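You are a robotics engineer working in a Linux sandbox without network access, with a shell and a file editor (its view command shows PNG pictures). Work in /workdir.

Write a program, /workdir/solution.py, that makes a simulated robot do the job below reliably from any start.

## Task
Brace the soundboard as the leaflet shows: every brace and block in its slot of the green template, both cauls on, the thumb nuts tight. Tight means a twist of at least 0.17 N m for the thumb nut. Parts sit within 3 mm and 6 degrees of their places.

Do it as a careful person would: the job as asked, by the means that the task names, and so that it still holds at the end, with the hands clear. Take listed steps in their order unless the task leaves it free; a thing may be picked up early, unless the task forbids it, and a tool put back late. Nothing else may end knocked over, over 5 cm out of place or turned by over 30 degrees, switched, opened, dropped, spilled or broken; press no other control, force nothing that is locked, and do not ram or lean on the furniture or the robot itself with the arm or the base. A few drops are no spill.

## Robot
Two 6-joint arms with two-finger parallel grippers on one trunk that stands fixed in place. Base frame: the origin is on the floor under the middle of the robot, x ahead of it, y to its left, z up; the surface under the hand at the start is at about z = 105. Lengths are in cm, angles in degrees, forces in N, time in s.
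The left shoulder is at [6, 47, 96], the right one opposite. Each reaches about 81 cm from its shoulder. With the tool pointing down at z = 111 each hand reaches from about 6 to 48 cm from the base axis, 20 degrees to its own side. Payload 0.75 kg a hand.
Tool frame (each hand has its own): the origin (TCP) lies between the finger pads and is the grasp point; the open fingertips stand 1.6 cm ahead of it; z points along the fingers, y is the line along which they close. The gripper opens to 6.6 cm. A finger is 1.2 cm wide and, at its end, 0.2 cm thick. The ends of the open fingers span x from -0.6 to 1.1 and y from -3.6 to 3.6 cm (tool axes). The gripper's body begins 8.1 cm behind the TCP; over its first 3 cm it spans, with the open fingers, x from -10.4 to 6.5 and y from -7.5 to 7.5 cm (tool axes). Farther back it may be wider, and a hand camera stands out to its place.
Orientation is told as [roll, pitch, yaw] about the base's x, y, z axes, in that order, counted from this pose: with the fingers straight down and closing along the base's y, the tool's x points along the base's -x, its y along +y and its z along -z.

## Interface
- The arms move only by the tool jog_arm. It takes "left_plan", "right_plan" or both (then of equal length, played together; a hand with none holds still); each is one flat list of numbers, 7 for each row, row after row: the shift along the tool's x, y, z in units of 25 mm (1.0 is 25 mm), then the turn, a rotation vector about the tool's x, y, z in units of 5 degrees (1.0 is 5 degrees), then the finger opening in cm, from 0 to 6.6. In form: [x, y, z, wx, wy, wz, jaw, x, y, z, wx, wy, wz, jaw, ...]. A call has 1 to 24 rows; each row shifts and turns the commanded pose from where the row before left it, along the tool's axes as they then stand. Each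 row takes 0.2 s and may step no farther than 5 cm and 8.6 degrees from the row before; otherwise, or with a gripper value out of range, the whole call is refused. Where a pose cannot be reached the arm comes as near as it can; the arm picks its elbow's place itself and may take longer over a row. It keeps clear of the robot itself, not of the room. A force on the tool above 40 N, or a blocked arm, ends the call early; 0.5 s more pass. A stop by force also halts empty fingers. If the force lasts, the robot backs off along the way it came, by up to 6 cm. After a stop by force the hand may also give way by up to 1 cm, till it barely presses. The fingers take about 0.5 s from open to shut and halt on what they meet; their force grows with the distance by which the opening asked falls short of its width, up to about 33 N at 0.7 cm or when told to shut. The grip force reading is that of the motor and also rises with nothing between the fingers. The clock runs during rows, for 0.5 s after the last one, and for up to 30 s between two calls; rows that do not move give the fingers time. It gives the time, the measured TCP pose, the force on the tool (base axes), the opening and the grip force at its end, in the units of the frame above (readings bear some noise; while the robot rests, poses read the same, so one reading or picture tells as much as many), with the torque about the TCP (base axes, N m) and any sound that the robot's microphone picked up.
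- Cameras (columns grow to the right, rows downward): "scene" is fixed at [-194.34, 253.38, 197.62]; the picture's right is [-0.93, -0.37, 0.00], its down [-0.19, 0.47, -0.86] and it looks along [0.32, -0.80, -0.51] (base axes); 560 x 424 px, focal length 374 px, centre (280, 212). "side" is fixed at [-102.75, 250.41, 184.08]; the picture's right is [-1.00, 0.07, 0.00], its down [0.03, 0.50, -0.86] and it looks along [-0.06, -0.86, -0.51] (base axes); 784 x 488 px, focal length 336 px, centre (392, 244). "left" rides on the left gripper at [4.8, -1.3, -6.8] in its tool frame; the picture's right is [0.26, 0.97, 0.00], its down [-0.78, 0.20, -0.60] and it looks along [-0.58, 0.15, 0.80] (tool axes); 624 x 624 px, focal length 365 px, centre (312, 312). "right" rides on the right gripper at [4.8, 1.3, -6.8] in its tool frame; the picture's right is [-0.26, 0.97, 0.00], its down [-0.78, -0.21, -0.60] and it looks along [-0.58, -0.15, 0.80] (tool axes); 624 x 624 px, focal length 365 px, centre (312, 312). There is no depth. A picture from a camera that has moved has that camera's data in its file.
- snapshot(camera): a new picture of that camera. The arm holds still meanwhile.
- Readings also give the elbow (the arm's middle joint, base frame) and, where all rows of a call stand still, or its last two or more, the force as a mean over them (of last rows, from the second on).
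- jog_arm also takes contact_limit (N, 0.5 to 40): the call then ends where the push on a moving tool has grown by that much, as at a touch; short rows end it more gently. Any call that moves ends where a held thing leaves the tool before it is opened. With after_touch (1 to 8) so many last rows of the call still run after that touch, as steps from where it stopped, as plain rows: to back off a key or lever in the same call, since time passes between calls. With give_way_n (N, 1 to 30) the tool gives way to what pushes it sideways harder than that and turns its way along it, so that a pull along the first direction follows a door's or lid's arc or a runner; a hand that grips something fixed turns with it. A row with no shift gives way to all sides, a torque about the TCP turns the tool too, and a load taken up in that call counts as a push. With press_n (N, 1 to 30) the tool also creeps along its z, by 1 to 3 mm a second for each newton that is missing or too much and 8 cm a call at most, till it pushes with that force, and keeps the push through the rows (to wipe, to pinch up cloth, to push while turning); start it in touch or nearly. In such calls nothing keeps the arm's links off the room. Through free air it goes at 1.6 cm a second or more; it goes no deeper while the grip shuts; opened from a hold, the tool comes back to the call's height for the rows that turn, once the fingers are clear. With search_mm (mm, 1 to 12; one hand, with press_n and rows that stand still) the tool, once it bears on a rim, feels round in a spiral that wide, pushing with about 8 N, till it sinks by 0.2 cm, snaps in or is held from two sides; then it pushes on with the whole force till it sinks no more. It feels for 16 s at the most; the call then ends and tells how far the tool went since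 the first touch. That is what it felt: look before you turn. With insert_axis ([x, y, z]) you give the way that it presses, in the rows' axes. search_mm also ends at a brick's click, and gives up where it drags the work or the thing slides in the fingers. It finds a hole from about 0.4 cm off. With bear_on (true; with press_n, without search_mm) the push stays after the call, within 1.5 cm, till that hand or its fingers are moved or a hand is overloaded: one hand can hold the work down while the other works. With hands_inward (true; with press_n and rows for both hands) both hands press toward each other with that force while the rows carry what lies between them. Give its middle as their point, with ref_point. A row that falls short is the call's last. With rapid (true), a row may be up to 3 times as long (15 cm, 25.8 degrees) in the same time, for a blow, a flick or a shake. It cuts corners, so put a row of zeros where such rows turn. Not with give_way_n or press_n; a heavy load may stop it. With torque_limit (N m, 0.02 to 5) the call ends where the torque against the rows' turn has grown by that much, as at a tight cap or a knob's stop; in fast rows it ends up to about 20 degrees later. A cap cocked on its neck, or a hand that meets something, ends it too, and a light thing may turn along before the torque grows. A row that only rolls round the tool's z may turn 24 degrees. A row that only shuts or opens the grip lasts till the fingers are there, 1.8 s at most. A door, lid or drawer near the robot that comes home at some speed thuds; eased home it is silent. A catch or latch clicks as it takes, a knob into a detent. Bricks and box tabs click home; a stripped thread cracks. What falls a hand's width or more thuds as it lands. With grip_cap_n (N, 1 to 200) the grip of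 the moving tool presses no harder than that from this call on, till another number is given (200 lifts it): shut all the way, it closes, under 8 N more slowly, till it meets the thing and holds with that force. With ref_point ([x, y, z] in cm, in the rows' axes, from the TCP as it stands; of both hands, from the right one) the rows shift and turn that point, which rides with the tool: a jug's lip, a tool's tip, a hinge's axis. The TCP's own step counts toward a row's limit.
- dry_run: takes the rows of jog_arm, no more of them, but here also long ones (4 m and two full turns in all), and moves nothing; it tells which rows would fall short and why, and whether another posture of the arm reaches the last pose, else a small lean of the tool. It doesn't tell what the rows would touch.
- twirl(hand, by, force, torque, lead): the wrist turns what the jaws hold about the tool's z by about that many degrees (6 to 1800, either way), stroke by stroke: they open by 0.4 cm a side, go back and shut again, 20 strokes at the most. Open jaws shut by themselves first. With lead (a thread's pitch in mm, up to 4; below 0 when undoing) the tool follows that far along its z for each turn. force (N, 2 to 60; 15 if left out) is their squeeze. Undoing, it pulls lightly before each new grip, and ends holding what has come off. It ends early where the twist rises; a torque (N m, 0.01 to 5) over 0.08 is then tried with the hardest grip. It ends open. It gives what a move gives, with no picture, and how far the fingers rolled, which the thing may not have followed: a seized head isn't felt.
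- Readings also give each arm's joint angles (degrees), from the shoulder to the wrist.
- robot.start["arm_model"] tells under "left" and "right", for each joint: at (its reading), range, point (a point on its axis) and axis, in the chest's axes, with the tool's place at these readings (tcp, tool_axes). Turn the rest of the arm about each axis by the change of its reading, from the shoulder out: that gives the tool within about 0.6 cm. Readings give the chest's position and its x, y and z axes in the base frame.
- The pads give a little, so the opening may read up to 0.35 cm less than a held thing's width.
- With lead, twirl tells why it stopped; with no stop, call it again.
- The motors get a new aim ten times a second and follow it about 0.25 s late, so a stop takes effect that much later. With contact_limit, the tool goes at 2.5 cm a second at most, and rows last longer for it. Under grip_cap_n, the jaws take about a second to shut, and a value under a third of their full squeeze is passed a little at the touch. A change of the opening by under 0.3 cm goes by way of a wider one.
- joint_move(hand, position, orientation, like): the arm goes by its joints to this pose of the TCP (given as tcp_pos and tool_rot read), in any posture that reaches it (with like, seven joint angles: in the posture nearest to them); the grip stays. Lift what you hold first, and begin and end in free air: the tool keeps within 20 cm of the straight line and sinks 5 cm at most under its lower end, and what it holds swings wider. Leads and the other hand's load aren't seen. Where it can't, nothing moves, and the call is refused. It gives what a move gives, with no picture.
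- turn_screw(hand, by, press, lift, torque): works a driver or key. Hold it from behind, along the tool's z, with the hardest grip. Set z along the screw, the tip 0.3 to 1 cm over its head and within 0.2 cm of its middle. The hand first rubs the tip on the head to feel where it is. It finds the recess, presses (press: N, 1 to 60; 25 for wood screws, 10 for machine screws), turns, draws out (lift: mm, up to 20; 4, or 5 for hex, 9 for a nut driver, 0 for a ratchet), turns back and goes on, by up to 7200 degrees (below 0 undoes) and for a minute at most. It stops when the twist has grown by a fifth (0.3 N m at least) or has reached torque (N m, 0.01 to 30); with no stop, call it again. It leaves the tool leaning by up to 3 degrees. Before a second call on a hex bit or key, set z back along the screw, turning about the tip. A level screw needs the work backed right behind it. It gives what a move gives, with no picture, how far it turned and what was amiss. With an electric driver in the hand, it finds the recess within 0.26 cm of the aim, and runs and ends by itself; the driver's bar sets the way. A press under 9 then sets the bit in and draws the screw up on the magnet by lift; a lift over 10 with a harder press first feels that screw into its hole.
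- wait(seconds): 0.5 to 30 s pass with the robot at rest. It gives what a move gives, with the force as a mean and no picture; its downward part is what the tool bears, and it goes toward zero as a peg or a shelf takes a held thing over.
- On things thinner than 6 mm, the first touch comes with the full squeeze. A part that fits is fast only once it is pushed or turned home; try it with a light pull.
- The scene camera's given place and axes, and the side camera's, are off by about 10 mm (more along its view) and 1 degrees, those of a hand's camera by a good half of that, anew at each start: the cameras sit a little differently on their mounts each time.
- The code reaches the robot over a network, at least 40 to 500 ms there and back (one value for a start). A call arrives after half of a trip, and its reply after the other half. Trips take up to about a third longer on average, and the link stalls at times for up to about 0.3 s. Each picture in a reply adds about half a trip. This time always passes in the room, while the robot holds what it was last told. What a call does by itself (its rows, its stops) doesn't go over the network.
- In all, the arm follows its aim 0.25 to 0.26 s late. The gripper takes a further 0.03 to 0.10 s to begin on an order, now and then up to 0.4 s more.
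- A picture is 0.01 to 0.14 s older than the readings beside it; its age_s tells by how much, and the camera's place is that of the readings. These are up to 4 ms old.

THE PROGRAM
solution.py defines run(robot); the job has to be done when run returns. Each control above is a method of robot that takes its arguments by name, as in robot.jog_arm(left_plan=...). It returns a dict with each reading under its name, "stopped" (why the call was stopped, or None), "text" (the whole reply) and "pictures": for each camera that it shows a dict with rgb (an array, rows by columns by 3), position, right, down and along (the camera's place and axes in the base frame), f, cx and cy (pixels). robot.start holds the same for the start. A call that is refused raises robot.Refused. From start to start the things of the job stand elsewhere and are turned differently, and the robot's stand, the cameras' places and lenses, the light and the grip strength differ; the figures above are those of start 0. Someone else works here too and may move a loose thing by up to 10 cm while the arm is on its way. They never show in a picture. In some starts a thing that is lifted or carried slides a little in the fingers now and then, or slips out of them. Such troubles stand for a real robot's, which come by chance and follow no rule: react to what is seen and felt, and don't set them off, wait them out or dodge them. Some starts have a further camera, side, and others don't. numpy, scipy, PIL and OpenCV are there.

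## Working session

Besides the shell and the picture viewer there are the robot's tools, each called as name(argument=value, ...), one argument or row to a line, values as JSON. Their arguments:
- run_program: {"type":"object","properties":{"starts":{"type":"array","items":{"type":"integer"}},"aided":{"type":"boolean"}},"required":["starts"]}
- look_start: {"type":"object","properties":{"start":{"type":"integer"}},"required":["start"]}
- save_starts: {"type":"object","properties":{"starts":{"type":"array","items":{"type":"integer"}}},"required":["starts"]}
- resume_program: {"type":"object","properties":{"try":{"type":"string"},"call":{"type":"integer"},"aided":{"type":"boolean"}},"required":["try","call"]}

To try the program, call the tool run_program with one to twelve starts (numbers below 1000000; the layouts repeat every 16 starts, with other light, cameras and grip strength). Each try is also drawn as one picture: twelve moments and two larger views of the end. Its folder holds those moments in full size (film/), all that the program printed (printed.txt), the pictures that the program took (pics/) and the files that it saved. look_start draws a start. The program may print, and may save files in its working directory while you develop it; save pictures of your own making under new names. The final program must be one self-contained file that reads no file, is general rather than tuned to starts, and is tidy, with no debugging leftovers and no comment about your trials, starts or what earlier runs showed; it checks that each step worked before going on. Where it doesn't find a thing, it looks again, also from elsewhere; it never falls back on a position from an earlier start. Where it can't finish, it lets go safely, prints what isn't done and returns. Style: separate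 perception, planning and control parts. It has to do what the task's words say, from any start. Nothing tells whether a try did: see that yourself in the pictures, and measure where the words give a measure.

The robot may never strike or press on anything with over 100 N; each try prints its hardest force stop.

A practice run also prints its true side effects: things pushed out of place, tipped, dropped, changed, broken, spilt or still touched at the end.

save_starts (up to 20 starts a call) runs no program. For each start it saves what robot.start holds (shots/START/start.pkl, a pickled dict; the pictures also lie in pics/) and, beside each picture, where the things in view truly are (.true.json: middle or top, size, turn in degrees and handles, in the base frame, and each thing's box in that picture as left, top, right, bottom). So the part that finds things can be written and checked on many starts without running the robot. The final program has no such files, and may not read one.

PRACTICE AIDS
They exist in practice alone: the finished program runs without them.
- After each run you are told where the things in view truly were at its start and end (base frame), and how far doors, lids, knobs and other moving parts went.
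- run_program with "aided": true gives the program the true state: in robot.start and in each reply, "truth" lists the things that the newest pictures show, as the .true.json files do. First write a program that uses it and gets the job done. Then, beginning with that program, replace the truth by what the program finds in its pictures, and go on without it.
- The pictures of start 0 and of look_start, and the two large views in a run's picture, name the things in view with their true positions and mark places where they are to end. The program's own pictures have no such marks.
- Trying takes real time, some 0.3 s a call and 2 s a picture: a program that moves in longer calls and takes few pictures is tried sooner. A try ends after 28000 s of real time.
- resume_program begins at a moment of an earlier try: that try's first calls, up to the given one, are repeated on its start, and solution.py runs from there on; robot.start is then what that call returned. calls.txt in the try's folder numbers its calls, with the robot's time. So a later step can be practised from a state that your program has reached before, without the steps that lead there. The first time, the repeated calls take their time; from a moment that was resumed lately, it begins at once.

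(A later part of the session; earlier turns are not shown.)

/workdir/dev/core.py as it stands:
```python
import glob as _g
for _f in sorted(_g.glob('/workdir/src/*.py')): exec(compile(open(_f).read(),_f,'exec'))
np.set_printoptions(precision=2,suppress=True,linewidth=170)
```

```bash
cd /workdir && grep -E "slide|drag" runs/038_start81/notes.txt | cut -c1-120 | head -50; echo; grep -E "slide|drag" runs/036_start75/notes.txt runs/037_start70/notes.txt -h | cut -c1-120 | head -70; sed -n 40,135p dev/mock.py | cut -c1-220
```

```text
   drag -5.60 0.02 0.00 0.00 0.0 1.5 [-2.8  3.1  5.5] ([65.0, 7.0, 83.3], -90.0, 80.0)
   drag -5.33 -0.28 -0.49 -0.84 0.0 1.48 [ 19.6 -12.7  -8.8] ([64.8, 7.1, 83.3], -90.0, 80.0)
   drag -5.07 -0.62 -0.76 -1.95 0.0 1.48 [ 20.1 -11.3  -7.9] ([64.6, 7.3, 83.3], -91.0, 80.0)
   drag -4.85 -0.78 -0.95 -3.19 0.0 1.48 [ 23.  -10.2  -6.5] ([64.4, 7.3, 83.3], -91.0, 80.0)
   drag -4.66 -0.82 -1.14 -4.49 0.0 1.48 [22.5 -7.5 -6.5] ([64.2, 7.3, 83.3], -91.0, 80.0)
   drag -4.54 -0.81 -1.39 -5.80 2.5 1.48 [24.2 -5.  -5.4] ([64.1, 7.3, 83.3], -91.0, 80.0)
   drag -3.80 -0.57 -1.34 -5.80 2.5 1.48 [21.9 -1.7 -4.4] ([63.4, 7.1, 83.3], -91.0, 80.0)
   drag -3.50 -0.34 -1.77 -5.80 5.0 1.48 [22.5 -1.1 -3.1] ([63.1, 7.0, 83.3], -91.0, 80.0)
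   drag -2.16 -0.34 -1.43 -5.80 5.0 1.49 [24.5 -3.3 -1.1] ([61.9, 6.9, 83.3], -90.0, 80.0)
   drag -1.77 -0.07 -1.99 -5.80 7.5 1.48 [19.3 -1.8 -6. ] ([61.4, 6.7, 83.3], -90.0, 80.0)
   drag 0.01 3.00 0.00 0.00 0.0 0.8 [ 8.1 -6.8  0.7] ([60.4, 6.5, 83.3], -90.0, 80.0)
   drag 0.21 2.87 -0.48 0.98 0.0 0.79 [ 18.8 -16.3  -2.4] ([60.4, 6.5, 83.3], -90.0, 80.0)
   drag 0.12 2.69 -1.01 1.85 0.0 0.8 [ 20.  -19.5   0. ] ([60.4, 6.5, 83.3], -90.0, 80.0)
   drag 0.39 2.36 -1.24 2.78 0.0 0.81 [ 20.1 -20.    0.4] ([60.3, 6.7, 83.3], -90.0, 80.0)
   drag 0.48 2.14 -1.45 3.84 0.0 0.84 [ 18.1 -21.8   0.1] ([60.1, 6.9, 83.3], -90.0, 80.0)
   drag 0.55 1.96 -1.63 4.99 0.0 0.84 [ 16.  -23.1   0.6] ([60.1, 7.1, 83.3], -90.0, 80.0)
   drag 0.72 1.74 -1.64 5.80 2.5 0.88 [  8.5 -20.4  -0.8] ([60.1, 7.1, 83.3], -90.0, 80.0)
   drag 0.69 1.78 -1.83 5.80 5.0 0.9 [-9.9 -8.9  7.1] ([60.1, 7.1, 83.3], -90.0, 80.0)
   drag 0.33 2.44 0.00 0.00 0.0 0.81 [-6.4  4.6  2.7] ([60.1, 7.1, 83.3], -90.0, 80.0)
   drag 0.58 1.68 0.07 0.59 0.0 0.8 [11.7 -9.2 -1.3] ([60.1, 7.1, 83.3], -90.0, 80.0)
   drag 0.06 0.48 0.09 0.54 0.0 0.8 [11.5 -9.9 -1.1] ([60.1, 7.1, 83.3], -90.0, 80.0)
   drag 0.34 2.45 0.00 0.00 0.0 0.02 [ 3.1 -2.   5.1] ([60.1, 7.1, 83.3], -90.0, 80.0)
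   drag 1.13 1.83 0.00 0.00 0.0 0.0 [ 8.8 -6.1 -3.1] ([59.3, 7.7, 83.3], -90.0, 80.0)
   drag 1.23 1.75 0.00 0.00 0.0 0.02 [ 8.7 -6.3 -3.3] ([59.2, 7.8, 83.3], -90.0, 80.0)
   drag 1.19 1.73 0.00 0.00 0.0 0.01 [ 3.9 -2.8 -2.5] ([59.2, 7.8, 83.3], -90.0, 80.0)
   drag 1.21 1.76 0.00 0.00 0.0 0.0 [ 3.7 -3.2 -5.3] ([59.2, 7.8, 83.3], -90.0, 80.0)
   drag 1.22 1.72 0.00 0.00 0.0 0.0 [-4.9  2.9  1.3] ([59.2, 7.8, 83.3], -90.0, 80.0)
   drag 1.21 1.74 0.00 0.00 0.0 0.0 [ 5.9 -4.1 -3.6] ([59.1, 7.8, 83.3], -90.0, 80.0)
   drag 1.25 1.74 0.00 0.00 0.0 0.0 [ 2.2 -1.8  2.5] ([59.1, 7.8, 83.3], -90.0, 80.0)
   drag 1.25 1.75 0.00 0.00 0.0 0.02 [-3.4  2.6  0.9] ([59.1, 7.8, 83.3], -90.0, 80.0)
   drag 1.23 1.75 0.00 0.00 0.0 0.0 [-9.1  6.4  1.1] ([59.1, 7.8, 83.3], -90.0, 80.0)
   drag 1.24 1.77 0.00 0.00 0.0 0.0 [ 2.8 -2.2  1.6] ([59.1, 7.8, 83.3], -90.0, 80.0)
   drag 1.22 1.76 0.00 0.00 0.0 0.01 [ 3.  -1.4  2.2] ([59.1, 7.8, 83.3], -90.0, 80.0)
   drag 0.04 11.00 0.00 0.00 0.0 0.01 [ 0.7 -1.3  2.7] ([59.2, 7.8, 83.3], -90.0, 80.0)
   drag 0.03 11.00 0.00 0.00 0.0 0.0 [12.3 -8.8 -2.4] ([59.2, 7.8, 83.3], -90.0, 80.0)
   drag 0.03 10.99 0.00 0.00 0.0 0.02 [-0.9  0.1  2.2] ([59.2, 7.8, 83.3], -90.0, 80.0)
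   drag 0.03 11.00 0.00 0.00 0.0 0.02 [-5.3  4.1  1.3] ([59.2, 7.8, 83.3], -90.0, 80.0)
   drag 0.03 10.99 0.00 0.00 0.0 0.02 [-1.1  1.   2.5] ([59.2, 7.8, 83.3], -90.0, 80.0)
   drag 0.03 10.98 0.00 0.00 0.0 0.02 [-3.6  2.4  1.1] ([59.2, 7.8, 83.3], -90.0, 80.0)
   drag 0.04 10.99 0.00 0.00 0.0 0.0 [-1.6  1.9  0.7] ([59.2, 7.8, 83.3], -90.0, 80.0)
   drag 0.04 10.98 0.00 0.00 0.0 0.01 [-2.2  1.5  2.1] ([59.2, 7.8, 83.3], -90.0, 80.0)
   drag 0.03 10.98 0.00 0.00 0.0 0.0 [ 7.8 -6.5 -4.1] ([59.2, 7.8, 83.3], -90.0, 80.0)
   drag 0.04 10.98 0.00 0.00 0.0 0.0 [ 0.4 -0.1  2.8] ([59.2, 7.8, 83.3], -90.0, 80.0)
   drag 0.03 10.99 0.00 0.00 0.0 0.0 [11.7 -8.1 -1.9] ([59.2, 7.8, 83.3], -90.0, 80.0)
   drag 0.04 10.99 0.00 0.00 0.0 0.0 [ 2.5 -1.6  2.5] ([59.2, 7.8, 83.3], -90.0, 80.0)
   drag 0.04 10.98 0.00 0.00 0.0 0.0 [ 3.5 -2.8  1.6] ([59.2, 7.8, 83.3], -90.0, 80.0)
   drag 0.04 10.98 0.00 0.00 0.0 0.01 [ 0.  -0.6  2.5] ([59.2, 7.8, 83.3], -90.0, 80.0)

   drag -5.16 -0.02 0.00 0.00 0.0 1.46 [0.6 0.2 6.2] ([50.0, -3.0, 83.3], -90.0, 80.0)
   drag -5.03 0.11 -0.50 0.96 0.0 1.46 [14.8 15.7 -7.3] ([49.9, -3.1, 83.3], -90.0, 80.0)
   drag -4.87 0.35 -0.79 2.02 0.0 1.46 [17.2 13.6 -5.7] ([49.7, -3.2, 83.3], -89.0, 80.0)
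   drag -4.56 0.45 -0.91 3.02 0.0 1.46 [19.3 11.4 -5.8] ([49.4, -3.3, 83.3], -89.0, 80.0)
   drag -4.05 0.46 -0.91 3.86 0.0 1.46 [17.7  7.5 -4.7] ([48.9, -3.4, 83.3], -89.0, 80.0)
   drag -3.39 0.33 -0.94 4.50 0.0 1.46 [18.   6.6 -7.4] ([48.2, -3.3, 83.3], -90.0, 80.0)
   drag -2.44 0.04 -1.04 4.73 0.0 1.46 [17.1  4.4 -8.5] ([47.3, -3.2, 83.3], -90.0, 80.0)
   drag -1.21 -0.29 -1.26 4.54 0.0 1.46 [20.2  7.7 -3.3] ([46.1, -3.0, 83.3], -91.0, 80.0)
   drag -0.07 -0.28 -1.36 4.20 0.0 1.46 [19.4  5.6 -2.9] ([45.0, -3.0, 83.3], -91.0, 80.0)
   drag 2.63 0.06 0.00 0.00 0.0 2.09 [-3.6 -5.8  0.8] [45.0, -16.7, 84.6] y-1 t0 [83.9, 85.3]
   drag 2.57 0.04 0.75 -0.87 0.0 2.09 [-21.5 -22.7   4.4] [45.0, -16.7, 84.6] y-1 t0 [83.9, 85.3]
   drag 2.02 -0.31 0.91 -1.59 0.0 2.09 [-21.1 -19.2   1.1] [45.5, -16.3, 84.6] y-1 t0 [83.9, 85.3]
   drag 1.35 -0.59 0.79 -2.39 0.0 2.12 [-22.6 -17.   -0.6] [46.2, -16.0, 84.6] y-1 t0 [83.9, 85.3]
   drag 0.95 -0.74 0.65 -3.36 0.0 2.12 [-22.2 -14.8  -1.2] [46.6, -15.9, 84.6] y-1 t0 [83.9, 85.3]
   drag 0.93 -0.72 0.50 -4.32 0.0 2.12 [-8.5  5.7 -4.5] [46.6, -15.9, 84.6] y-1 t0 [83.9, 85.3]
   drag 0.92 -0.71 0.37 -5.25 0.0 2.13 [-10.8   4.7  -6.1] [46.6, -15.9, 84.6] y-1 t0 [83.9, 85.3]
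   drag 0.89 -0.68 0.23 -5.80 2.5 2.15 [-8.5 11.7 -1.3] [46.6, -15.9, 84.6] y-1 t0 [83.9, 85.3]
   drag 0.38 -0.19 0.13 -5.80 2.5 2.14 [-16.3   1.8   1.4] [47.3, -16.4, 84.6] y0 t0 [83.9, 85.3]
   drag -5.53 -0.05 0.00 0.00 0.0 1.48 [-0.9  0.6  5.5] ([55.0, 7.0, 83.3], -90.0, 80.0)
   drag -5.35 -0.24 -0.51 -0.91 0.0 1.49 [ 16.5 -13.9  -8.1] ([54.9, 7.1, 83.3], -90.0, 80.0)
   drag -5.05 -0.57 -0.70 -1.94 0.0 1.49 [ 17.3 -11.6  -5. ] ([54.6, 7.3, 83.3], -91.0, 80.0)
   drag -4.82 -0.70 -0.83 -3.10 0.0 1.49 [ 19.4 -11.8  -6.4] ([54.4, 7.3, 83.3], -91.0, 80.0)
   drag -4.60 -0.71 -0.94 -4.28 0.0 1.49 [19.5 -6.8 -6. ] ([54.2, 7.3, 83.3], -91.0, 80.0)
   drag -3.98 -0.51 -0.95 -5.03 0.0 1.49 [18.3 -3.2 -9.8] ([53.5, 7.2, 83.3], -91.0, 80.0)
   drag -3.32 -0.24 -1.14 -5.57 0.0 1.49 [21.1 -6.4 -7.2] ([52.9, 7.1, 83.3], -90.0, 80.0)
   drag -2.18 0.15 -1.31 -5.51 0.0 1.49 [20.2 -0.6  0. ] ([51.7, 6.8, 83.3], -90.0, 80.0)
   drag -0.95 0.38 -1.58 -5.23 0.0 1.49 [20.2 -2.9 -1.4] ([50.5, 6.6, 83.3], -90.0, 80.0)
   drag 0.05 0.47 -1.71 -4.66 0.0 1.49 [19.4 -3.1  1.5] ([49.5, 6.5, 83.3], -90.0, 80.0)
   drag 0.06 -6.00 0.00 0.00 0.0 2.12 [ 1.7 -0.1  1.2] [49.1, -7.5, 84.6] y-1 t0 [83.9, 85.3]
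   drag -0.16 -5.76 0.53 -0.82 0.0 2.12 [-19.5  23.4   2.3] [49.2, -7.7, 84.6] y-1 t0 [83.9, 85.3]
   drag -0.41 -5.37 0.77 -1.73 0.0 2.12 [-17.2  23.2   1. ] [49.5, -8.0, 84.6] y-1 t0 [83.9, 85.3]
   drag -0.66 -4.88 0.78 -2.72 0.0 2.11 [-14.2  23.8  -1.6] [49.8, -8.5, 84.6] y0 t0 [83.9, 85.3]
   drag -0.81 -4.40 0.68 -3.82 0.0 2.11 [-12.8  25.4  -1.8] [50.0, -9.0, 84.6] y0 t0 [83.9, 85.3]
   drag -0.93 -3.86 0.46 -4.98 0.0 2.12 [-11.1  25.9  -2.1] [50.1, -9.5, 84.6] y0 t0 [83.9, 85.3]
   drag -0.97 -3.23 0.16 -5.80 0.0 2.15 [-9.3 26.8 -3.3] [50.2, -10.1, 84.6] y0 t0 [83.9, 85.3]
   drag -0.94 -2.54 -0.16 -5.80 0.0 2.16 [-8.4 28.2 -0.7] [50.2, -10.8, 84.6] y0 t0 [83.9, 85.3]
   drag -0.91 -2.03 -0.34 -5.80 0.0 2.18 [-6.6 28.8 -0.6] [50.2, -11.3, 84.6] y1 t0 [83.9, 85.3]
   drag -0.90 -1.62 -0.42 -5.80 0.0 2.19 [-1.  19.3  3. ] [50.2, -11.7, 84.6] y1 t0 [83.9, 85.3]
   drag -0.78 -1.01 -0.56 -5.80 0.0 2.18 [-6.9 29.   1.1] [50.2, -12.3, 84.6] y1 t0 [83.9, 85.3]
   drag -0.78 -1.00 -0.63 -5.80 2.5 2.18 [-4.4 24.6  0.7] [50.2, -12.3, 84.6] y1 t0 [83.9, 85.3]
   drag -0.77 -1.00 -0.69 -5.80 5.0 2.18 [-2.4 25.4 -0.4] [50.2, -12.3, 84.6] y1 t0 [83.9, 85.3]
   drag -0.81 -0.43 -1.18 -5.80 5.0 2.13 [-10.5  30.3  -1.4] [50.3, -12.9, 84.6] y1 t0 [83.9, 85.3]
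   drag 2.64 6.30 0.00 0.00 0.0 2.11 [ 4.1 -5.7 -0.7] [50.1, -13.0, 84.6] y1 t0 [83.9, 85.3]
   drag 2.66 6.24 -0.47 1.05 0.0 2.11 [ 14.  -24.4  -3.4] [50.1, -13.0, 84.6] y1 t0 [83.9, 85.3]
   drag 2.74 6.08 -0.78 2.10 0.0 2.09 [ 13.5 -26.5  -1.7] [50.0, -12.9, 84.6] y1 t0 [83.9, 85.3]
   drag 2.79 5.89 -0.97 3.17 0.0 2.09 [ 11.5 -27.3  -1.1] [49.9, -12.7, 84.6] y1 t0 [83.9, 85.3]
   drag 2.80 5.78 -1.14 4.31 0.0 2.09 [ 10.  -27.4  -1.8] [49.8, -12.6, 84.6] y1 t0 [83.9, 85.3]
   drag 2.77 5.64 -1.26 5.43 0.0 2.14 [  5.9 -27.1   0.4] [49.8, -12.5, 84.6] y1 t0 [83.9, 85.3]
   drag 2.76 5.63 -1.44 5.80 2.5 2.14 [  1.1 -23.2  -0.6] [49.8, -12.5, 84.6] y1 t0 [83.9, 85.3]
   drag 2.73 5.63 -1.66 5.80 5.0 2.15 [ -3.6 -18.6  -0.2] [49.8, -12.5, 84.6] y1 t0 [83.9, 85.3]
   drag 2.72 4.74 -1.21 5.80 5.0 2.09 [  2.5 -26.8   0.3] [49.7, -11.6, 84.6] y0 t0 [83.9, 85.3]
   drag 2.33 4.76 -1.40 5.80 7.5 2.14 [-25.7  12.5   2. ] [50.0, -11.6, 84.6] y0 t0 [83.9, 85.3]
   drag 2.45 3.95 0.00 0.00 0.0 2.09 [-0.9  2.5  1.6] [49.9, -10.6, 84.6] y0 t0 [83.9, 85.3]
   drag 2.46 3.92 -0.25 1.15 0.0 2.09 [ 13.6 -22.6  -8.2] [49.9, -10.6, 84.6] y0 t0 [83.9, 85.3]
   drag 2.46 3.89 -0.50 2.30 0.0 2.09 [ 13.7 -24.5  -7.8] [49.9, -10.6, 84.6] y0 t0 [83.9, 85.3]
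   drag 2.44 3.89 -0.77 3.45 0.0 2.1 [ 11.9 -26.2  -7.4] [49.9, -10.6, 84.6] y0 t0 [83.9, 85.3]
   drag 2.44 3.80 -0.97 4.56 0.0 2.1 [ 11.2 -27.   -7. ] [49.9, -10.5, 84.6] y0 t0 [83.9, 85.3]
   drag 2.43 3.61 -1.07 5.61 0.0 2.11 [  7.4 -27.8  -6.4] [49.9, -10.4, 84.6] y0 t0 [83.9, 85.3]
   drag 2.41 3.60 -1.20 5.80 2.5 2.14 [  4.6 -28.   -4.9] [49.9, -10.4, 84.6] y0 t0 [83.9, 85.3]
   drag 2.39 3.57 -1.34 5.80 5.0 2.14 [ -0.7 -20.   -6.9] [49.9, -10.3, 84.6] y0 t0 [83.9, 85.3]
   drag 2.41 2.83 -0.95 5.80 5.0 2.16 [  2.5 -24.2  -5.3] [49.8, -9.6, 84.6] y-1 t0 [83.9, 85.3]
   drag 1.78 2.83 -1.14 5.80 7.5 2.17 [-24.8   9.8  -0.2] [50.3, -9.6, 84.6] y-1 t0 [83.9, 85.3]
   drag 1.81 1.74 -0.60 5.80 7.5 2.14 [  6.5 -26.9  -2.9] [50.2, -8.5, 84.6] y-1 t0 [83.9, 85.3]
   drag 0.49 1.72 -1.20 5.80 7.5 2.15 [-24.5  10.8  -0.4] [51.2, -8.5, 84.6] y-1 t0 [83.9, 85.3]
            r.update({k+'_tcp_pos':s.tool[k][:3,3].round(2).tolist(),k+'_tool_rot':np.round(pose_angles(s.tool[k]),1).tolist(),k+'_force':[0,0,0],k+'_wrist_torque':[0,0,s.tz[k]+.05],
              k+'_finger_gap':s.gap[k],k+'_joint angles':np.insert(backward(k,s.tool[k])[0],2,0).round(1).tolist()})
        return r
    def support(s,p,T):
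        if p.kind is UPPER_CROSS and p.slot is None:
            d=carry(inverse(s.board@PLACES[1][1]),T[:3,3])
            if abs(d[0])<1.2 and .2<=abs(d[1])<1.3: return (83.15 if abs(d[0]-.1)<.06 or p.pose[2,3]<83.8 else 83.95),None
        for n,(k,G) in enumerate(PLACES):
            G=s.board@G
            if k is p.kind and all(q.slot!=n for q in s.parts if q is not p) and np.linalg.norm(G[:2,3]-T[:2,3])<(.12 if k is NUT else .25) and (k is NUT or abs(G[:3,0]@T[:3,0])>.99) and (not k.notch or G[:3,0]@T[:3,0]>0
        L=carry(inverse(s.board),T[:3,3])
        if p.kind in(NUT,CAUL) and min(abs(L[1]+2),abs(L[1]+14.2))<1 and abs(abs(L[0])-13.8*(p.kind is NUT))<1: return 86.5,None
        if abs(L[0])<16.8 and abs(L[1]+.5)<22.5: return (83.95 if p.kind is UPPER_CROSS and np.hypot(L[0]-1.6,L[1]+.4)<1.5 else 82.7),None
        return 80,None
    def go(s,k,cmd,jaw,o):
        q,spare=backward(k,cmd); text=''
        if spare<0: text='out of reach'; cmd=forward(k,q)
        s.cmd[k]=cmd; ch=q-s.aim[k]; s.aim[k]=q; s.rising[k]=np.where(abs(ch)>.005,ch>0,s.rising[k])
        a=types.SimpleNamespace(side=k,rising=np.ones(6,bool),trim=0); lo=Arm.lag(a,q); a.rising=~a.rising; hi=Arm.lag(a,q)
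        old=s.tool[k]; T=forward(k,np.clip(backward(k,old)[0],q+lo,q+hi)); h=s.held[k]; stop=None; s.tz[k]=0
        if h and jaw>s.gap[k]+.1:
            if h[0]=='part': s.drop(h[1],True)
            s.held[k]=h=None
        if h and h[0]=='board' and len(h)>1 and T[2,3]>old[2,3]+.5 and np.linalg.norm((T-old)[:2,3])<.3: s.held[k]=h=('part',h[1],inverse(old)@h[1].pose,h[1].pose[:2,3].copy())
        if h and h[0]=='part':
            p=h[1]; P=T@h[2]
            top=86.5 if p.kind in(NUT,CAUL) else 83.95 if p.kind is UPPER_CROSS else 82.7
            if p.slot is not None and P[2,3]<top: G=s.board@PLACES[p.slot][1]; T=shifted(T,(G[:3,3]-P[:3,3])*(1,1,0)); P=T@h[2]
            else: p.slot=None
            z,n=s.support(p,P)
            if P[2,3]<top and n is not None: p.slot=n; p.z0=z
            if P[2,3]<z: T=shifted(T,UP*(z-P[2,3])+(old[:3,3]-T[:3,3])*(.7,.7,0)*(n is None))
            p.pose=T@h[2]
            if 'slip%d'%s.picks in s.troubles and np.linalg.norm(p.pose[:2,3]-h[3])>6:
                s.troubles.remove('slip%d'%s.picks); s.drop(p,False); s.held[k]=None; s.gap[k]=0.; stop='the held thing left the tool'
        elif h and h[0]=='board':
            q0=backward(k,old)[0]; J=old[:3,:3]@jacobian(k,q0)[:3]*57.3/100; C=J@np.diag(1/np.degrees(STIFFNESS))@J.T*100; e=T[:3,3]-old[:3,3]; d=np.zeros(3)
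            if np.linalg.norm(e)>8.3: stop='blocked'
            for _ in range(3000):
                F=np.linalg.solve(C,e-d)
                if np.hypot(*F[:2])<s.mu*(15-F[2]): break
                d+=.004*unit(F*(1,1,0))
            T=shifted(old,d); s.board=shifted(s.board,d)
            for p in s.parts:
                if p.pose[2,3]>81.5: p.pose=shifted(p.pose,d)
        elif h and h[0]=='nut':
            p=h[1]; p.angle-=turn_vector(T[:3,:3]@old[:3,:3].T)[2]; s.tz[k]=max(0,p.angle-2180)*.02
            p.pose=shifted(s.board@PLACES[p.slot][1],UP*.53*max(0,1-p.angle/2180))
            if s.tz[k]>o.get('torque_limit',9): stop='torque'
        s.tool[k]=T
        if not s.held[k]:
            if jaw<s.gap[k]-.1: s.grasp(k,jaw)
            else: s.gap[k]=jaw
        return stop,text
    def drop(s,p,gently):
        z,n=s.support(p,p.pose); p.slot=n if gently else None
        if p.slot is None: p.pose=laid_flat(p.pose,z)
        else: G=s.board@PLACES[n][1]; p.pose=shifted(G if G[:3,0]@p.pose[:3,0]>0 else G@HALF_TURN,UP*(z-G[2,3]))
    def grasp(s,k,jaw):
        T=s.tool[k]; line=carry(T,np.c_[np.full(41,PAD_X),np.linspace(-1,1,41)*s.gap[k]/2,np.full(41,1.3)]); s.gap[k]=jaw
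        for p in s.parts:
            if p.kind.solid.moved(p.pose).clearance(line).min()<0:
                y=np.abs(T[:3,1]@p.pose[:3,0])>.8 and p.kind.family=='block'; s.gap[k]=p.kind.size[0 if y else 1]-.12
                if p.slot is not None and p.kind is NUT: s.held[k]=('nut',p)
                elif p.slot is not None and (p.kind is CAUL or p.kind.notch and sum(q.slot is not None for q in s.parts)>2): s.held[k]=('board',p)
                else:
                    H=inverse(T)@p.pose; ax=0 if y else 1
                    if p.kind is not NUT:
                        v=H[:3,ax]*np.sign(H[1,ax]); c=carry(inverse(H),(PAD_X,0,1.3)); c[ax]=0
                        H=pose((PAD_X,0,1.3),turn(np.degrees(np.arcsin(np.linalg.norm(np.cross(v,(0,1,0)))))*unit(np.cross(v,(0,1,0))))@H[:3,:3])@pose(-c)
                    s.picks+=1; p.z0=p.pose[2,3]; s.held[k]=('part',p,H,p.pose[:2,3].copy())
                return
        if min(x.moved(s.board).clearance(line).min() for x in STUD_SOLIDS)<0: s.gap[k]=1.48; s.held[k]=('board',)
    def jog_arm(s,left_plan=None,right_plan=None,**o):
        k='left' if left_plan else 'right'; R=np.reshape(left_plan or right_plan,(-1,7)); m=3 if o.get('rapid') else 1; text=''
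        if len(R)>24 or (np.linalg.norm(R[:,:3],axis=1)>2*m).any() or (np.linalg.norm(R[:,3:6],axis=1)*5>8.6*m).any() or (R[:,6]<0).any() or (R[:,6]>6.6).any() or not np.isfinite(R).all(): raise Refused('bad rows')
        for r in R:
            s.t+=.2; stop,t=s.go(k,nudged(s.cmd[k],r[:6]*np.repeat([2.5,5],3)),r[6],o); text+=t
            if stop: break
            tip=carry(s.tool[k],(0,0,1.6))
            if 'move%d'%s.picks in s.troubles and not s.held[k] and tip[2]<86:
                for p in [p for p in s.parts if p.pose[2,3]<81 and np.linalg.norm(p.pose[:3,3]-tip)<6][:1]:
                    for _ in range(99):
                        P=shifted(p.pose,rot(2,s.rng.uniform(0,360))[:,0]*s.rng.uniform(4,10)); pts=carry(P,PART_SKIN[p.kind])
                        if (carry(inverse(s.home),pts)[:,0]>-20).all() and min(x.clearance(pts).min() for x in [BOARD_SOLID.moved(s.board)]+[q.kind.solid.moved(q.pose) for q in s.parts if q is not p])>1: p.pose=P; s.trou
        s.t+=.8; return s.reply(stop,text)
    def joint_move(s,hand,position,orientation,like):
        s.go(hand,read_pose(position,orientation),0 if s.held[hand] else s.gap[hand],{}); s.t+=1; return s.reply()
    def snapshot(s,camera):
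        C=s.tool[camera]@camera_mount(camera); e=C[:3,3]; N=624; f=365.
        u,v=np.meshgrid(np.arange(N,dtype='f4')+.5,np.arange(N,dtype='f4')+.5); D=np.dstack([(u-312)/f,(v-312)/f,u*0+1])@C[:3,:3].T.astype('f4')
        def at(z,B):
            t=(z-e[2])/np.minimum(D[...,2],-1e-3); return (e[:2]-B[:2,3]+D[...,:2]*t[...,None])@B[:2,:2]
        im=np.zeros((N,N,3),'u1')+np.uint8((120,120,125)); P=at(80,s.home); im[(abs(P[...,0]-8.7)<30)&(abs(P[...,1]+.5)<62.5)]=(155,108,66)
        def put(z,col,test): im[test(at(z,s.board))]=col
        def tex(P): I=np.clip((P+25)*40,0,1999).astype(int); return TEX[I[...,0],I[...,1]]
```

```bash
cd /workdir && cat src/d_scene.py; sed -n 350,366p tmp/mock0/notes.txt | cut -c1-200
```

```text
# --- What is where ---------------------------------------------------------------------------------

HALF_TURN = flat_pose(0, 0, 0, 180)
LEAFLET_X = 17.8
TEMPLATE_RIM = np.c_[template_outline()[0], np.zeros(len(template_outline()[0]))]
STRAY_RING = cylinder(11, 0, 1, facets=12).corners[::2]
GRID, GRID_ORIGIN, GRID_SHAPE = 0.2, np.array([0.0, -90.0]), (600, 900)


def grid_cells(points):
    """Row and column of points in the maps of the bench."""
    cells = ((points[..., :2] - GRID_ORIGIN) / GRID).astype(int)
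    return np.clip(cells[..., 0], 0, GRID_SHAPE[0] - 1), np.clip(cells[..., 1], 0, GRID_SHAPE[1] - 1)


def paint(grid, points, value):
    """Sets the cells within the hull of the points."""
    corners = np.round(((points[:, 1::-1] - GRID_ORIGIN[::-1]) / GRID - 0.5) * 8).astype(np.int32)
    cv2.fillConvexPoly(grid, cv2.convexHull(corners), float(value), shift=3)


def grown(grid, margin):
    return cv2.dilate(grid, cv2.getStructuringElement(cv2.MORPH_ELLIPSE, (2 * round(margin / GRID) + 1,) * 2))


class Scene:
    """All that the pictures have shown so far."""

    def __init__(self):
        self.calibration = Calibration()
        self.home, self.at_home = None, True
        self.counts = dict.fromkeys(itertools.product(SIDES, ("board", "fingers")), 0)
        self.parts, self.glimpses = [], []
        self.tint_samples = {side: np.zeros((0, 3)) for side in SIDES}
        self.bare = np.zeros(GRID_SHAPE, np.uint8)

    @property
    def board(self):
        return self.calibration.board()

    def locate(self, view):
        view.locate(self.calibration.camera(view.side, view.joints), self.calibration.mount(view.side))

    def solids(self, without=None):
        return [p.solid for p in self.parts if p is not without]

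    def studs(self):
        return [s.moved(self.board) for s in STUD_SOLIDS]

    def learn_fingers(self, view):
        sighting = sight_fingers(view, self.calibration.mount(view.side), not self.counts[view.side, "fingers"])
        if sighting:
            self.counts[view.side, "fingers"] += 1
            self.calibration.add(sighting)
            self.locate(view)
        return bool(sighting)

    def learn_board(self, view, solids=()):
        """Uses the template's edges, where the picture shows them, to refine the calibration."""
        calibration = self.calibration
        if self.home is None:
            guess = spot_board(view)
            if guess is None:
                return False
            calibration.board_guess = guess
        solids, filled = self.solids() + list(solids), [p.slot for p in self.parts if p.placed]
        for slack in ((0, 0), (1.5, 3.0)):
            doubt = calibration.camera_doubt(view.side, view.joints, *slack)
            rough = np.sqrt(np.diag(doubt)).max() > 0.5
            sighting = sight_board(view, self.board, solids, filled, np.linalg.inv(doubt), rough)
            if sighting:
                break
        say('  board', sighting and f6(difference(inverse(self.board) @ view.camera, sighting.camera)), sighting and 'rough' * int(rough))
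        if not sighting:
            return False
        if not self.at_home and calibration.is_surprising(sighting):
            say('  SURPRISE')
            self.loosen_board(1.0, 2.0)
        self.counts[view.side, "board"] += 1
        before = self.board
        calibration.add(sighting)
        self.board_moved(before)
        self.locate(view)
        return True

    def board_moved(self, before):
        """Takes along what lies on the board."""
        self.home = self.board if self.home is None or self.at_home else self.home
        for part in self.parts:
            if part.pose[2, 3] > BOARD_Z - 0.5:
                part.pose = self.board @ inverse(before) @ part.pose

    def loosen_board(self, shift, angle, guess=None):
        before, self.at_home = self.board, False
        self.calibration.loosen_board(shift, angle, guess)
        self.board_moved(before)

    def learn_tint(self, view):
        self.tint_samples[view.side] = np.vstack([self.tint_samples[view.side], bench_samples(view)[::3]])

    def colouring(self, view):
        return Colouring(view, bench_tint(self.tint_samples[view.side]), [BOARD_SOLID.moved(self.board)])

    def learn_parts(self, view):
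        """Notes the loose parts in a picture, and forgets those that are gone. Gives the ones seen."""
        colouring = self.colouring(view)
        self.mark_bare(view, colouring.bare)
        for part in [p for p in self.parts if p.on_bench]:
            area = view.silhouette(part.solid) & ~colouring.hidden
            if view.sees(part.solid.corners).mean() > 0.4 and area.sum() > 60 and colouring.bare[area].mean() > 0.8:
                self.parts.remove(part)
        parts, glimpses = spot_parts(colouring)
        self.glimpses += glimpses
        return [self.merge(found) for found in parts if found.distance < 62]

    def track(self, view, part):
        """Refines the pose of a part that is known to a few millimetres. Tells whether the picture shows it there."""
        kind, others = part.kind, self.solids(part)
        span = min(6.0, np.degrees(0.8 / kind.size[0]))
        freedoms = FLAT[:2] if kind is NUT else FLAT
        found = search_part(kind, part.pose, view, freedoms, (0.4, 0.4, span)[:len(freedoms)], others)
        fit = fit_part(kind, found, [view], others, freedoms, (0.15, 0.3, 0, 0, 0, span))
        say('  track', fit and (f6(difference(part.pose, fit.pose)[[0, 1, 5]]), f6(fit.errors[[0, 1, 5]]), '%.2f' % fit.agreement))
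        if not fit or fit.agreement < (0.3 if kind is NUT else 0.45):
            return False
        part.pose = nudged(part.pose, believed_step(kind, part.pose, fit, view))
        return not (part.on_bench and kind.slim and wrong_length(self.colouring(view), part) > 1.1)

    def track_nut(self, view, nut):
        """Refines the place of a nut on its stud; along the line of sight it is kept near its height."""
        found = search_part(NUT, nut.pose, view, (0, 1, 2), (0.5, 0.5, 0.4))
        fit = fit_part(NUT, found, [view], (), (0, 1, 2), (0.3,) * 6)
        say('  tracknut', fit and (f6(fit.pose[:3, 3] - nut.pose[:3, 3]), '%.2f' % fit.agreement))
        if not fit or fit.agreement < 0.45:
            return False
        step, sight = fit.pose[:3, 3] - nut.pose[:3, 3], unit(fit.pose[:3, 3] - view.camera[:3, 3])
        weighted = sight * (1, 1, 4)
        nut.pose = shifted(nut.pose, step - sight * (weighted @ step) / (weighted @ sight))
        return True

    def misfit_in_place(self, views, part):
        """How far from home the pictures show a placed part's worst end; infinite where they don't show it well."""
        kind, length, sunk = part.kind, part.kind.size[0], part.slot < len(SLOTS)
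        others = self.solids(part) + self.studs() * (kind is not NUT)
        swing, play = np.degrees(1 / length), 0.04 if kind.family != "caul" else 0.08
        found = search_part(kind, part.pose, views[0], (0, 2, 4), (0.2, 0.5, 0.4 * swing), others, sunk)
        fit = fit_part(kind, found, views, others, range(6), (0.15, play, 0.3, 0.7, 0.6 * swing, 2 * play * swing), sunk=sunk)
        if not fit:
            return np.inf
        step = np.abs(difference(part.pose, fit.pose))
        rise, doubt = (x[2] + x[4] / swing / 2 for x in (step, fit.errors))
        say('  inplace', len(views), f6(difference(part.pose, fit.pose)), 'rise %.2f doubt %.2f a %.2f' % (rise, doubt, fit.agreement))
        return max(rise, step[:2].max() - 0.15) if fit.agreement > 0.55 and doubt < 0.3 else np.inf

    def find_stray(self, kind, views, near):
        """Looks in the pictures for a part that has come to lie on the board. Gives the best fit, if there is any."""
        solids = self.solids() + self.studs()
        maps = [strangeness(self.colouring(view), self.board, solids) for view in views]
        fits = [fit for guess in stray_guesses(kind, views, maps, self.board, near) for fit in fit_stray(kind, guess, views[-3:], solids)]
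        best = max(fits, key=lambda fit: fit.agreement - tilt_of(fit.pose) / 100, default=None)
        for level in (TABLE_Z, BOARD_Z, TEMPLATE_Z) if best else ():
            if np.abs(carry(best.pose, kind.solid.corners * (1, 1, 0))[:, 2] - level).max() < 0.3:
                return fit_part(kind, laid_flat(best.pose, level), views[-3:], solids) or best
        return best

    def merge(self, found):
        """Enters a part that a picture shows, as a new one or as a better measure of a known one. Gives the entry."""
        touched = [p for p in self.parts if p.on_bench and (p.overlaps(found) or np.linalg.norm(p.centre - found.centre) < 1.4)]
        for part in touched:
            piece = part.kind.size[0] > found.kind.size[0] and part.solid.clearance(found.core).max() < 0.3
            if piece and found.distance > 0.8 * part.distance:
                return None
        twin = next((p for p in touched if np.linalg.norm(p.centre - found.centre) < 1.4), None)
        self.parts = [p for p in self.parts if p is twin or p not in touched] + [found] * (twin is None)
        if twin is None:
            return found
        same = twin.kind is found.kind
        if same:
            if twin.pose[:3, 0] @ found.pose[:3, 0] < 0:
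                found.pose, found.notch_votes = found.pose @ HALF_TURN, -found.notch_votes
            twin.notch_votes += found.notch_votes
        if found.distance < max(twin.distance, 30):
            twin.kind, twin.pose, twin.distance = found.kind, found.pose, found.distance
            twin.notch_votes = twin.notch_votes if same else found.notch_votes
        return twin

    def mark_bare(self, view, bare):
        rows, columns = np.mgrid[2:GRID_SHAPE[0]:5, 2:GRID_SHAPE[1]:5]
        ground = np.dstack([GRID_ORIGIN[0] + GRID * (rows + 0.5), GRID_ORIGIN[1] + GRID * (columns + 0.5), rows * 0 + TABLE_Z])
        pixels = view.project(ground)
        seen = view.in_frame(pixels) & (np.linalg.norm(ground - view.camera[:3, 3], axis=2) < 65)
        seen &= sample(cv2.erode(bare.astype(np.uint8), np.ones((5, 5))), pixels) > 0
        self.bare |= cv2.resize(seen.astype(np.uint8), GRID_SHAPE[::-1], interpolation=cv2.INTER_NEAREST)

    def bench_limits(self):
        """The least and greatest x and y of the bench, in the frame that the board had at first."""
        cells = np.argwhere(cv2.erode(self.bare, np.ones((11, 11)))[::5, ::5])
        if len(cells) < 500:
            return np.array([-20.0, -60.0]), np.array([36.0, 60.0])
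        points = carry(inverse(self.home), np.c_[GRID_ORIGIN + 5 * GRID * cells, np.zeros(len(cells))])[:, :2]
        return np.percentile(points, 0.2, axis=0) - 1, np.percentile(points, 99.8, axis=0) + 1

    def unexplained(self):
        """Patches of the bench that no known thing covers: first where something was glimpsed, then where nothing was seen."""
        low, high = self.bench_limits()
        bench = np.zeros(GRID_SHAPE, np.float32)
        paint(bench, carry(self.home, box((low[0], high[0] - 2), (low[1], high[1]), (0, 1)).corners), 1)
        free = (bench > 0) & (self.relief().wide < TABLE_Z + 0.1)
        glimpses = [g for g in self.glimpses if free[grid_cells(g)].mean() > 0.6 and self.bare[grid_cells(g)].mean() < 0.7]
        unknown = free & (self.bare == 0) & (cv2.erode(bench, np.ones((21, 21))) > 0)
        count, labels = cv2.connectedComponents(cv2.morphologyEx(unknown.astype(np.uint8), cv2.MORPH_OPEN, np.ones((5, 5))))
        patches = sorted((np.argwhere(labels == n) for n in range(1, count)), key=len, reverse=True)
        return (sorted(glimpses, key=lambda g: -np.ptp(g, axis=0).max())
                + [np.c_[GRID_ORIGIN + GRID * cells, np.full(len(cells), TABLE_Z)] for cells in patches])

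    def in_the_way(self, goal, points):
        """Which sets of points (..., n, 3) the board would come too near, or shut in behind it, were it slid to this point."""
        def clearance(*shifts):
            return Solid(np.vstack([here + shift for shift in shifts])).clearance(points).min(axis=-1)

        here, way, back = carry(self.board, BOARD_SOLID.corners), goal - self.board[:3, 3], 14 * self.home[:3, 0]
        shut_in = (clearance(way, way + back) < 0) & (clearance(0, back) > 1)
        return shut_in | (clearance(0, way) < np.minimum(2.2, clearance(0) - 0.4))

    def obstacles(self, goal):
        return [p for p in self.parts if p.on_bench and self.in_the_way(goal, carry(p.pose, PART_SKIN[p.kind]))]

    def imagined(self, board):
        """The scene as it would be with the board slid to this pose and its way cleared."""
        scene, step, gone = copy(self), board @ inverse(self.board), self.obstacles(board[:3, 3])
        scene.calibration = copy(self.calibration)
        scene.calibration.board_guess = step @ self.calibration.board_guess
        scene.parts = [p if p.on_bench else replace(p, pose=step @ p.pose) for p in self.parts if p not in gone]
        return scene

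    def loose(self, kind):
        return [p for p in self.parts if p.kind is kind and not p.placed]

    def cauls(self):
        return [p for p in self.parts if p.kind is CAUL and p.placed]

    def occupant(self, number):
        return next((p for p in self.parts if p.slot == number), None)

    def missing(self):
        """The kinds of which fewer are known than the job needs."""
        return [kind for kind in KINDS if sum(p.kind is kind for p in self.parts) < kind.count]

    def surplus(self):
        """The loose parts of kinds of which too many are known, those seen least well first."""
        parts = [p for p in self.parts if p.on_bench and sum(q.kind is p.kind for q in self.parts) > p.kind.count]
        return sorted(parts, key=lambda p: -p.distance)

    def relief(self, without=None):
        """The height of everything on and round the bench."""
        low, high = self.bench_limits()
        fixed = [(box((-60, 60), (low[1] - 40, low[1] - 1), (0, 1)).corners, 106),
                 (box((-60, 60), (high[1] + 12, high[1] + 40), (0, 1)).corners, 106),
                 (box((high[0] + 1, 70), (-99, 99), (0, 1)).corners, 200)]
        fixed += [(box((LEAFLET_X + 0.3 * (z - TABLE_Z), 38), (-22, 21), (0, 1)).corners, z + 1) for z in range(80, 107)]
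        tops = [(carry(self.home, corners), z) for corners, z in fixed]
        tops += [(carry(self.board, BOARD_SOLID.corners), BOARD_Z), (carry(self.board, TEMPLATE_RIM), TEMPLATE_Z)]
        tops += [(s.corners, s.corners[:, 2].max()) for s in self.solids(without) + self.studs()]
        heights, strays = np.full((2, *GRID_SHAPE), TABLE_Z, np.float32)
        for corners, z in sorted(tops, key=lambda top: top[1]):
            paint(heights, corners, z)
        for part in sorted((p for p in self.parts if p is not without and p.on_bench), key=lambda p: p.kind.size[2]):
            paint(strays, (part.solid.corners[:, None] + STRAY_RING).reshape(-1, 3), part.solid.corners[:, 2].max())
        return Relief(heights, strays)


class Relief:
    """A height map, widened by three margins and also by how far loose things may have been moved."""

    def __init__(self, heights, strays):
        self.close, self.snug, self.wide = (grown(heights, margin) for margin in (0.2, 0.6, 1.2))
        self.roomy = np.maximum(self.wide, strays)

    def headroom(self, points, level):
        """The least height of a set of points (..., n, 3) above one of the maps."""
        return (points[..., 2] - level[grid_cells(points)]).min(axis=-1)
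  board None None
  pic 344
 carry short brace 43.67 -35.29 80.65 r(u0 l15) t 589.9
  board None None
  pic 346
  track ('0.01 -0.01 -0.17', '0.01 0.01 0.31', '0.94')
  pick miss 0.00 0.00 0.00
  gap 0.68 after 0.00 0.00 0.00
STOP right the held thing left the tool
SETBACK Setback('the held thing left the tool') 599.3 
DUMP s3 call 351 clock 599.3
  board 0.05 -0.02 -0.00 -0.01 -0.05 -0.01 
  pic 354
  board 0.03 0.05 -0.03 0.03 -0.02 -0.02 
  pic 356
closer ['short brace'] 60.07 -48.66 80.00 6.47 5.00
  board None None
```

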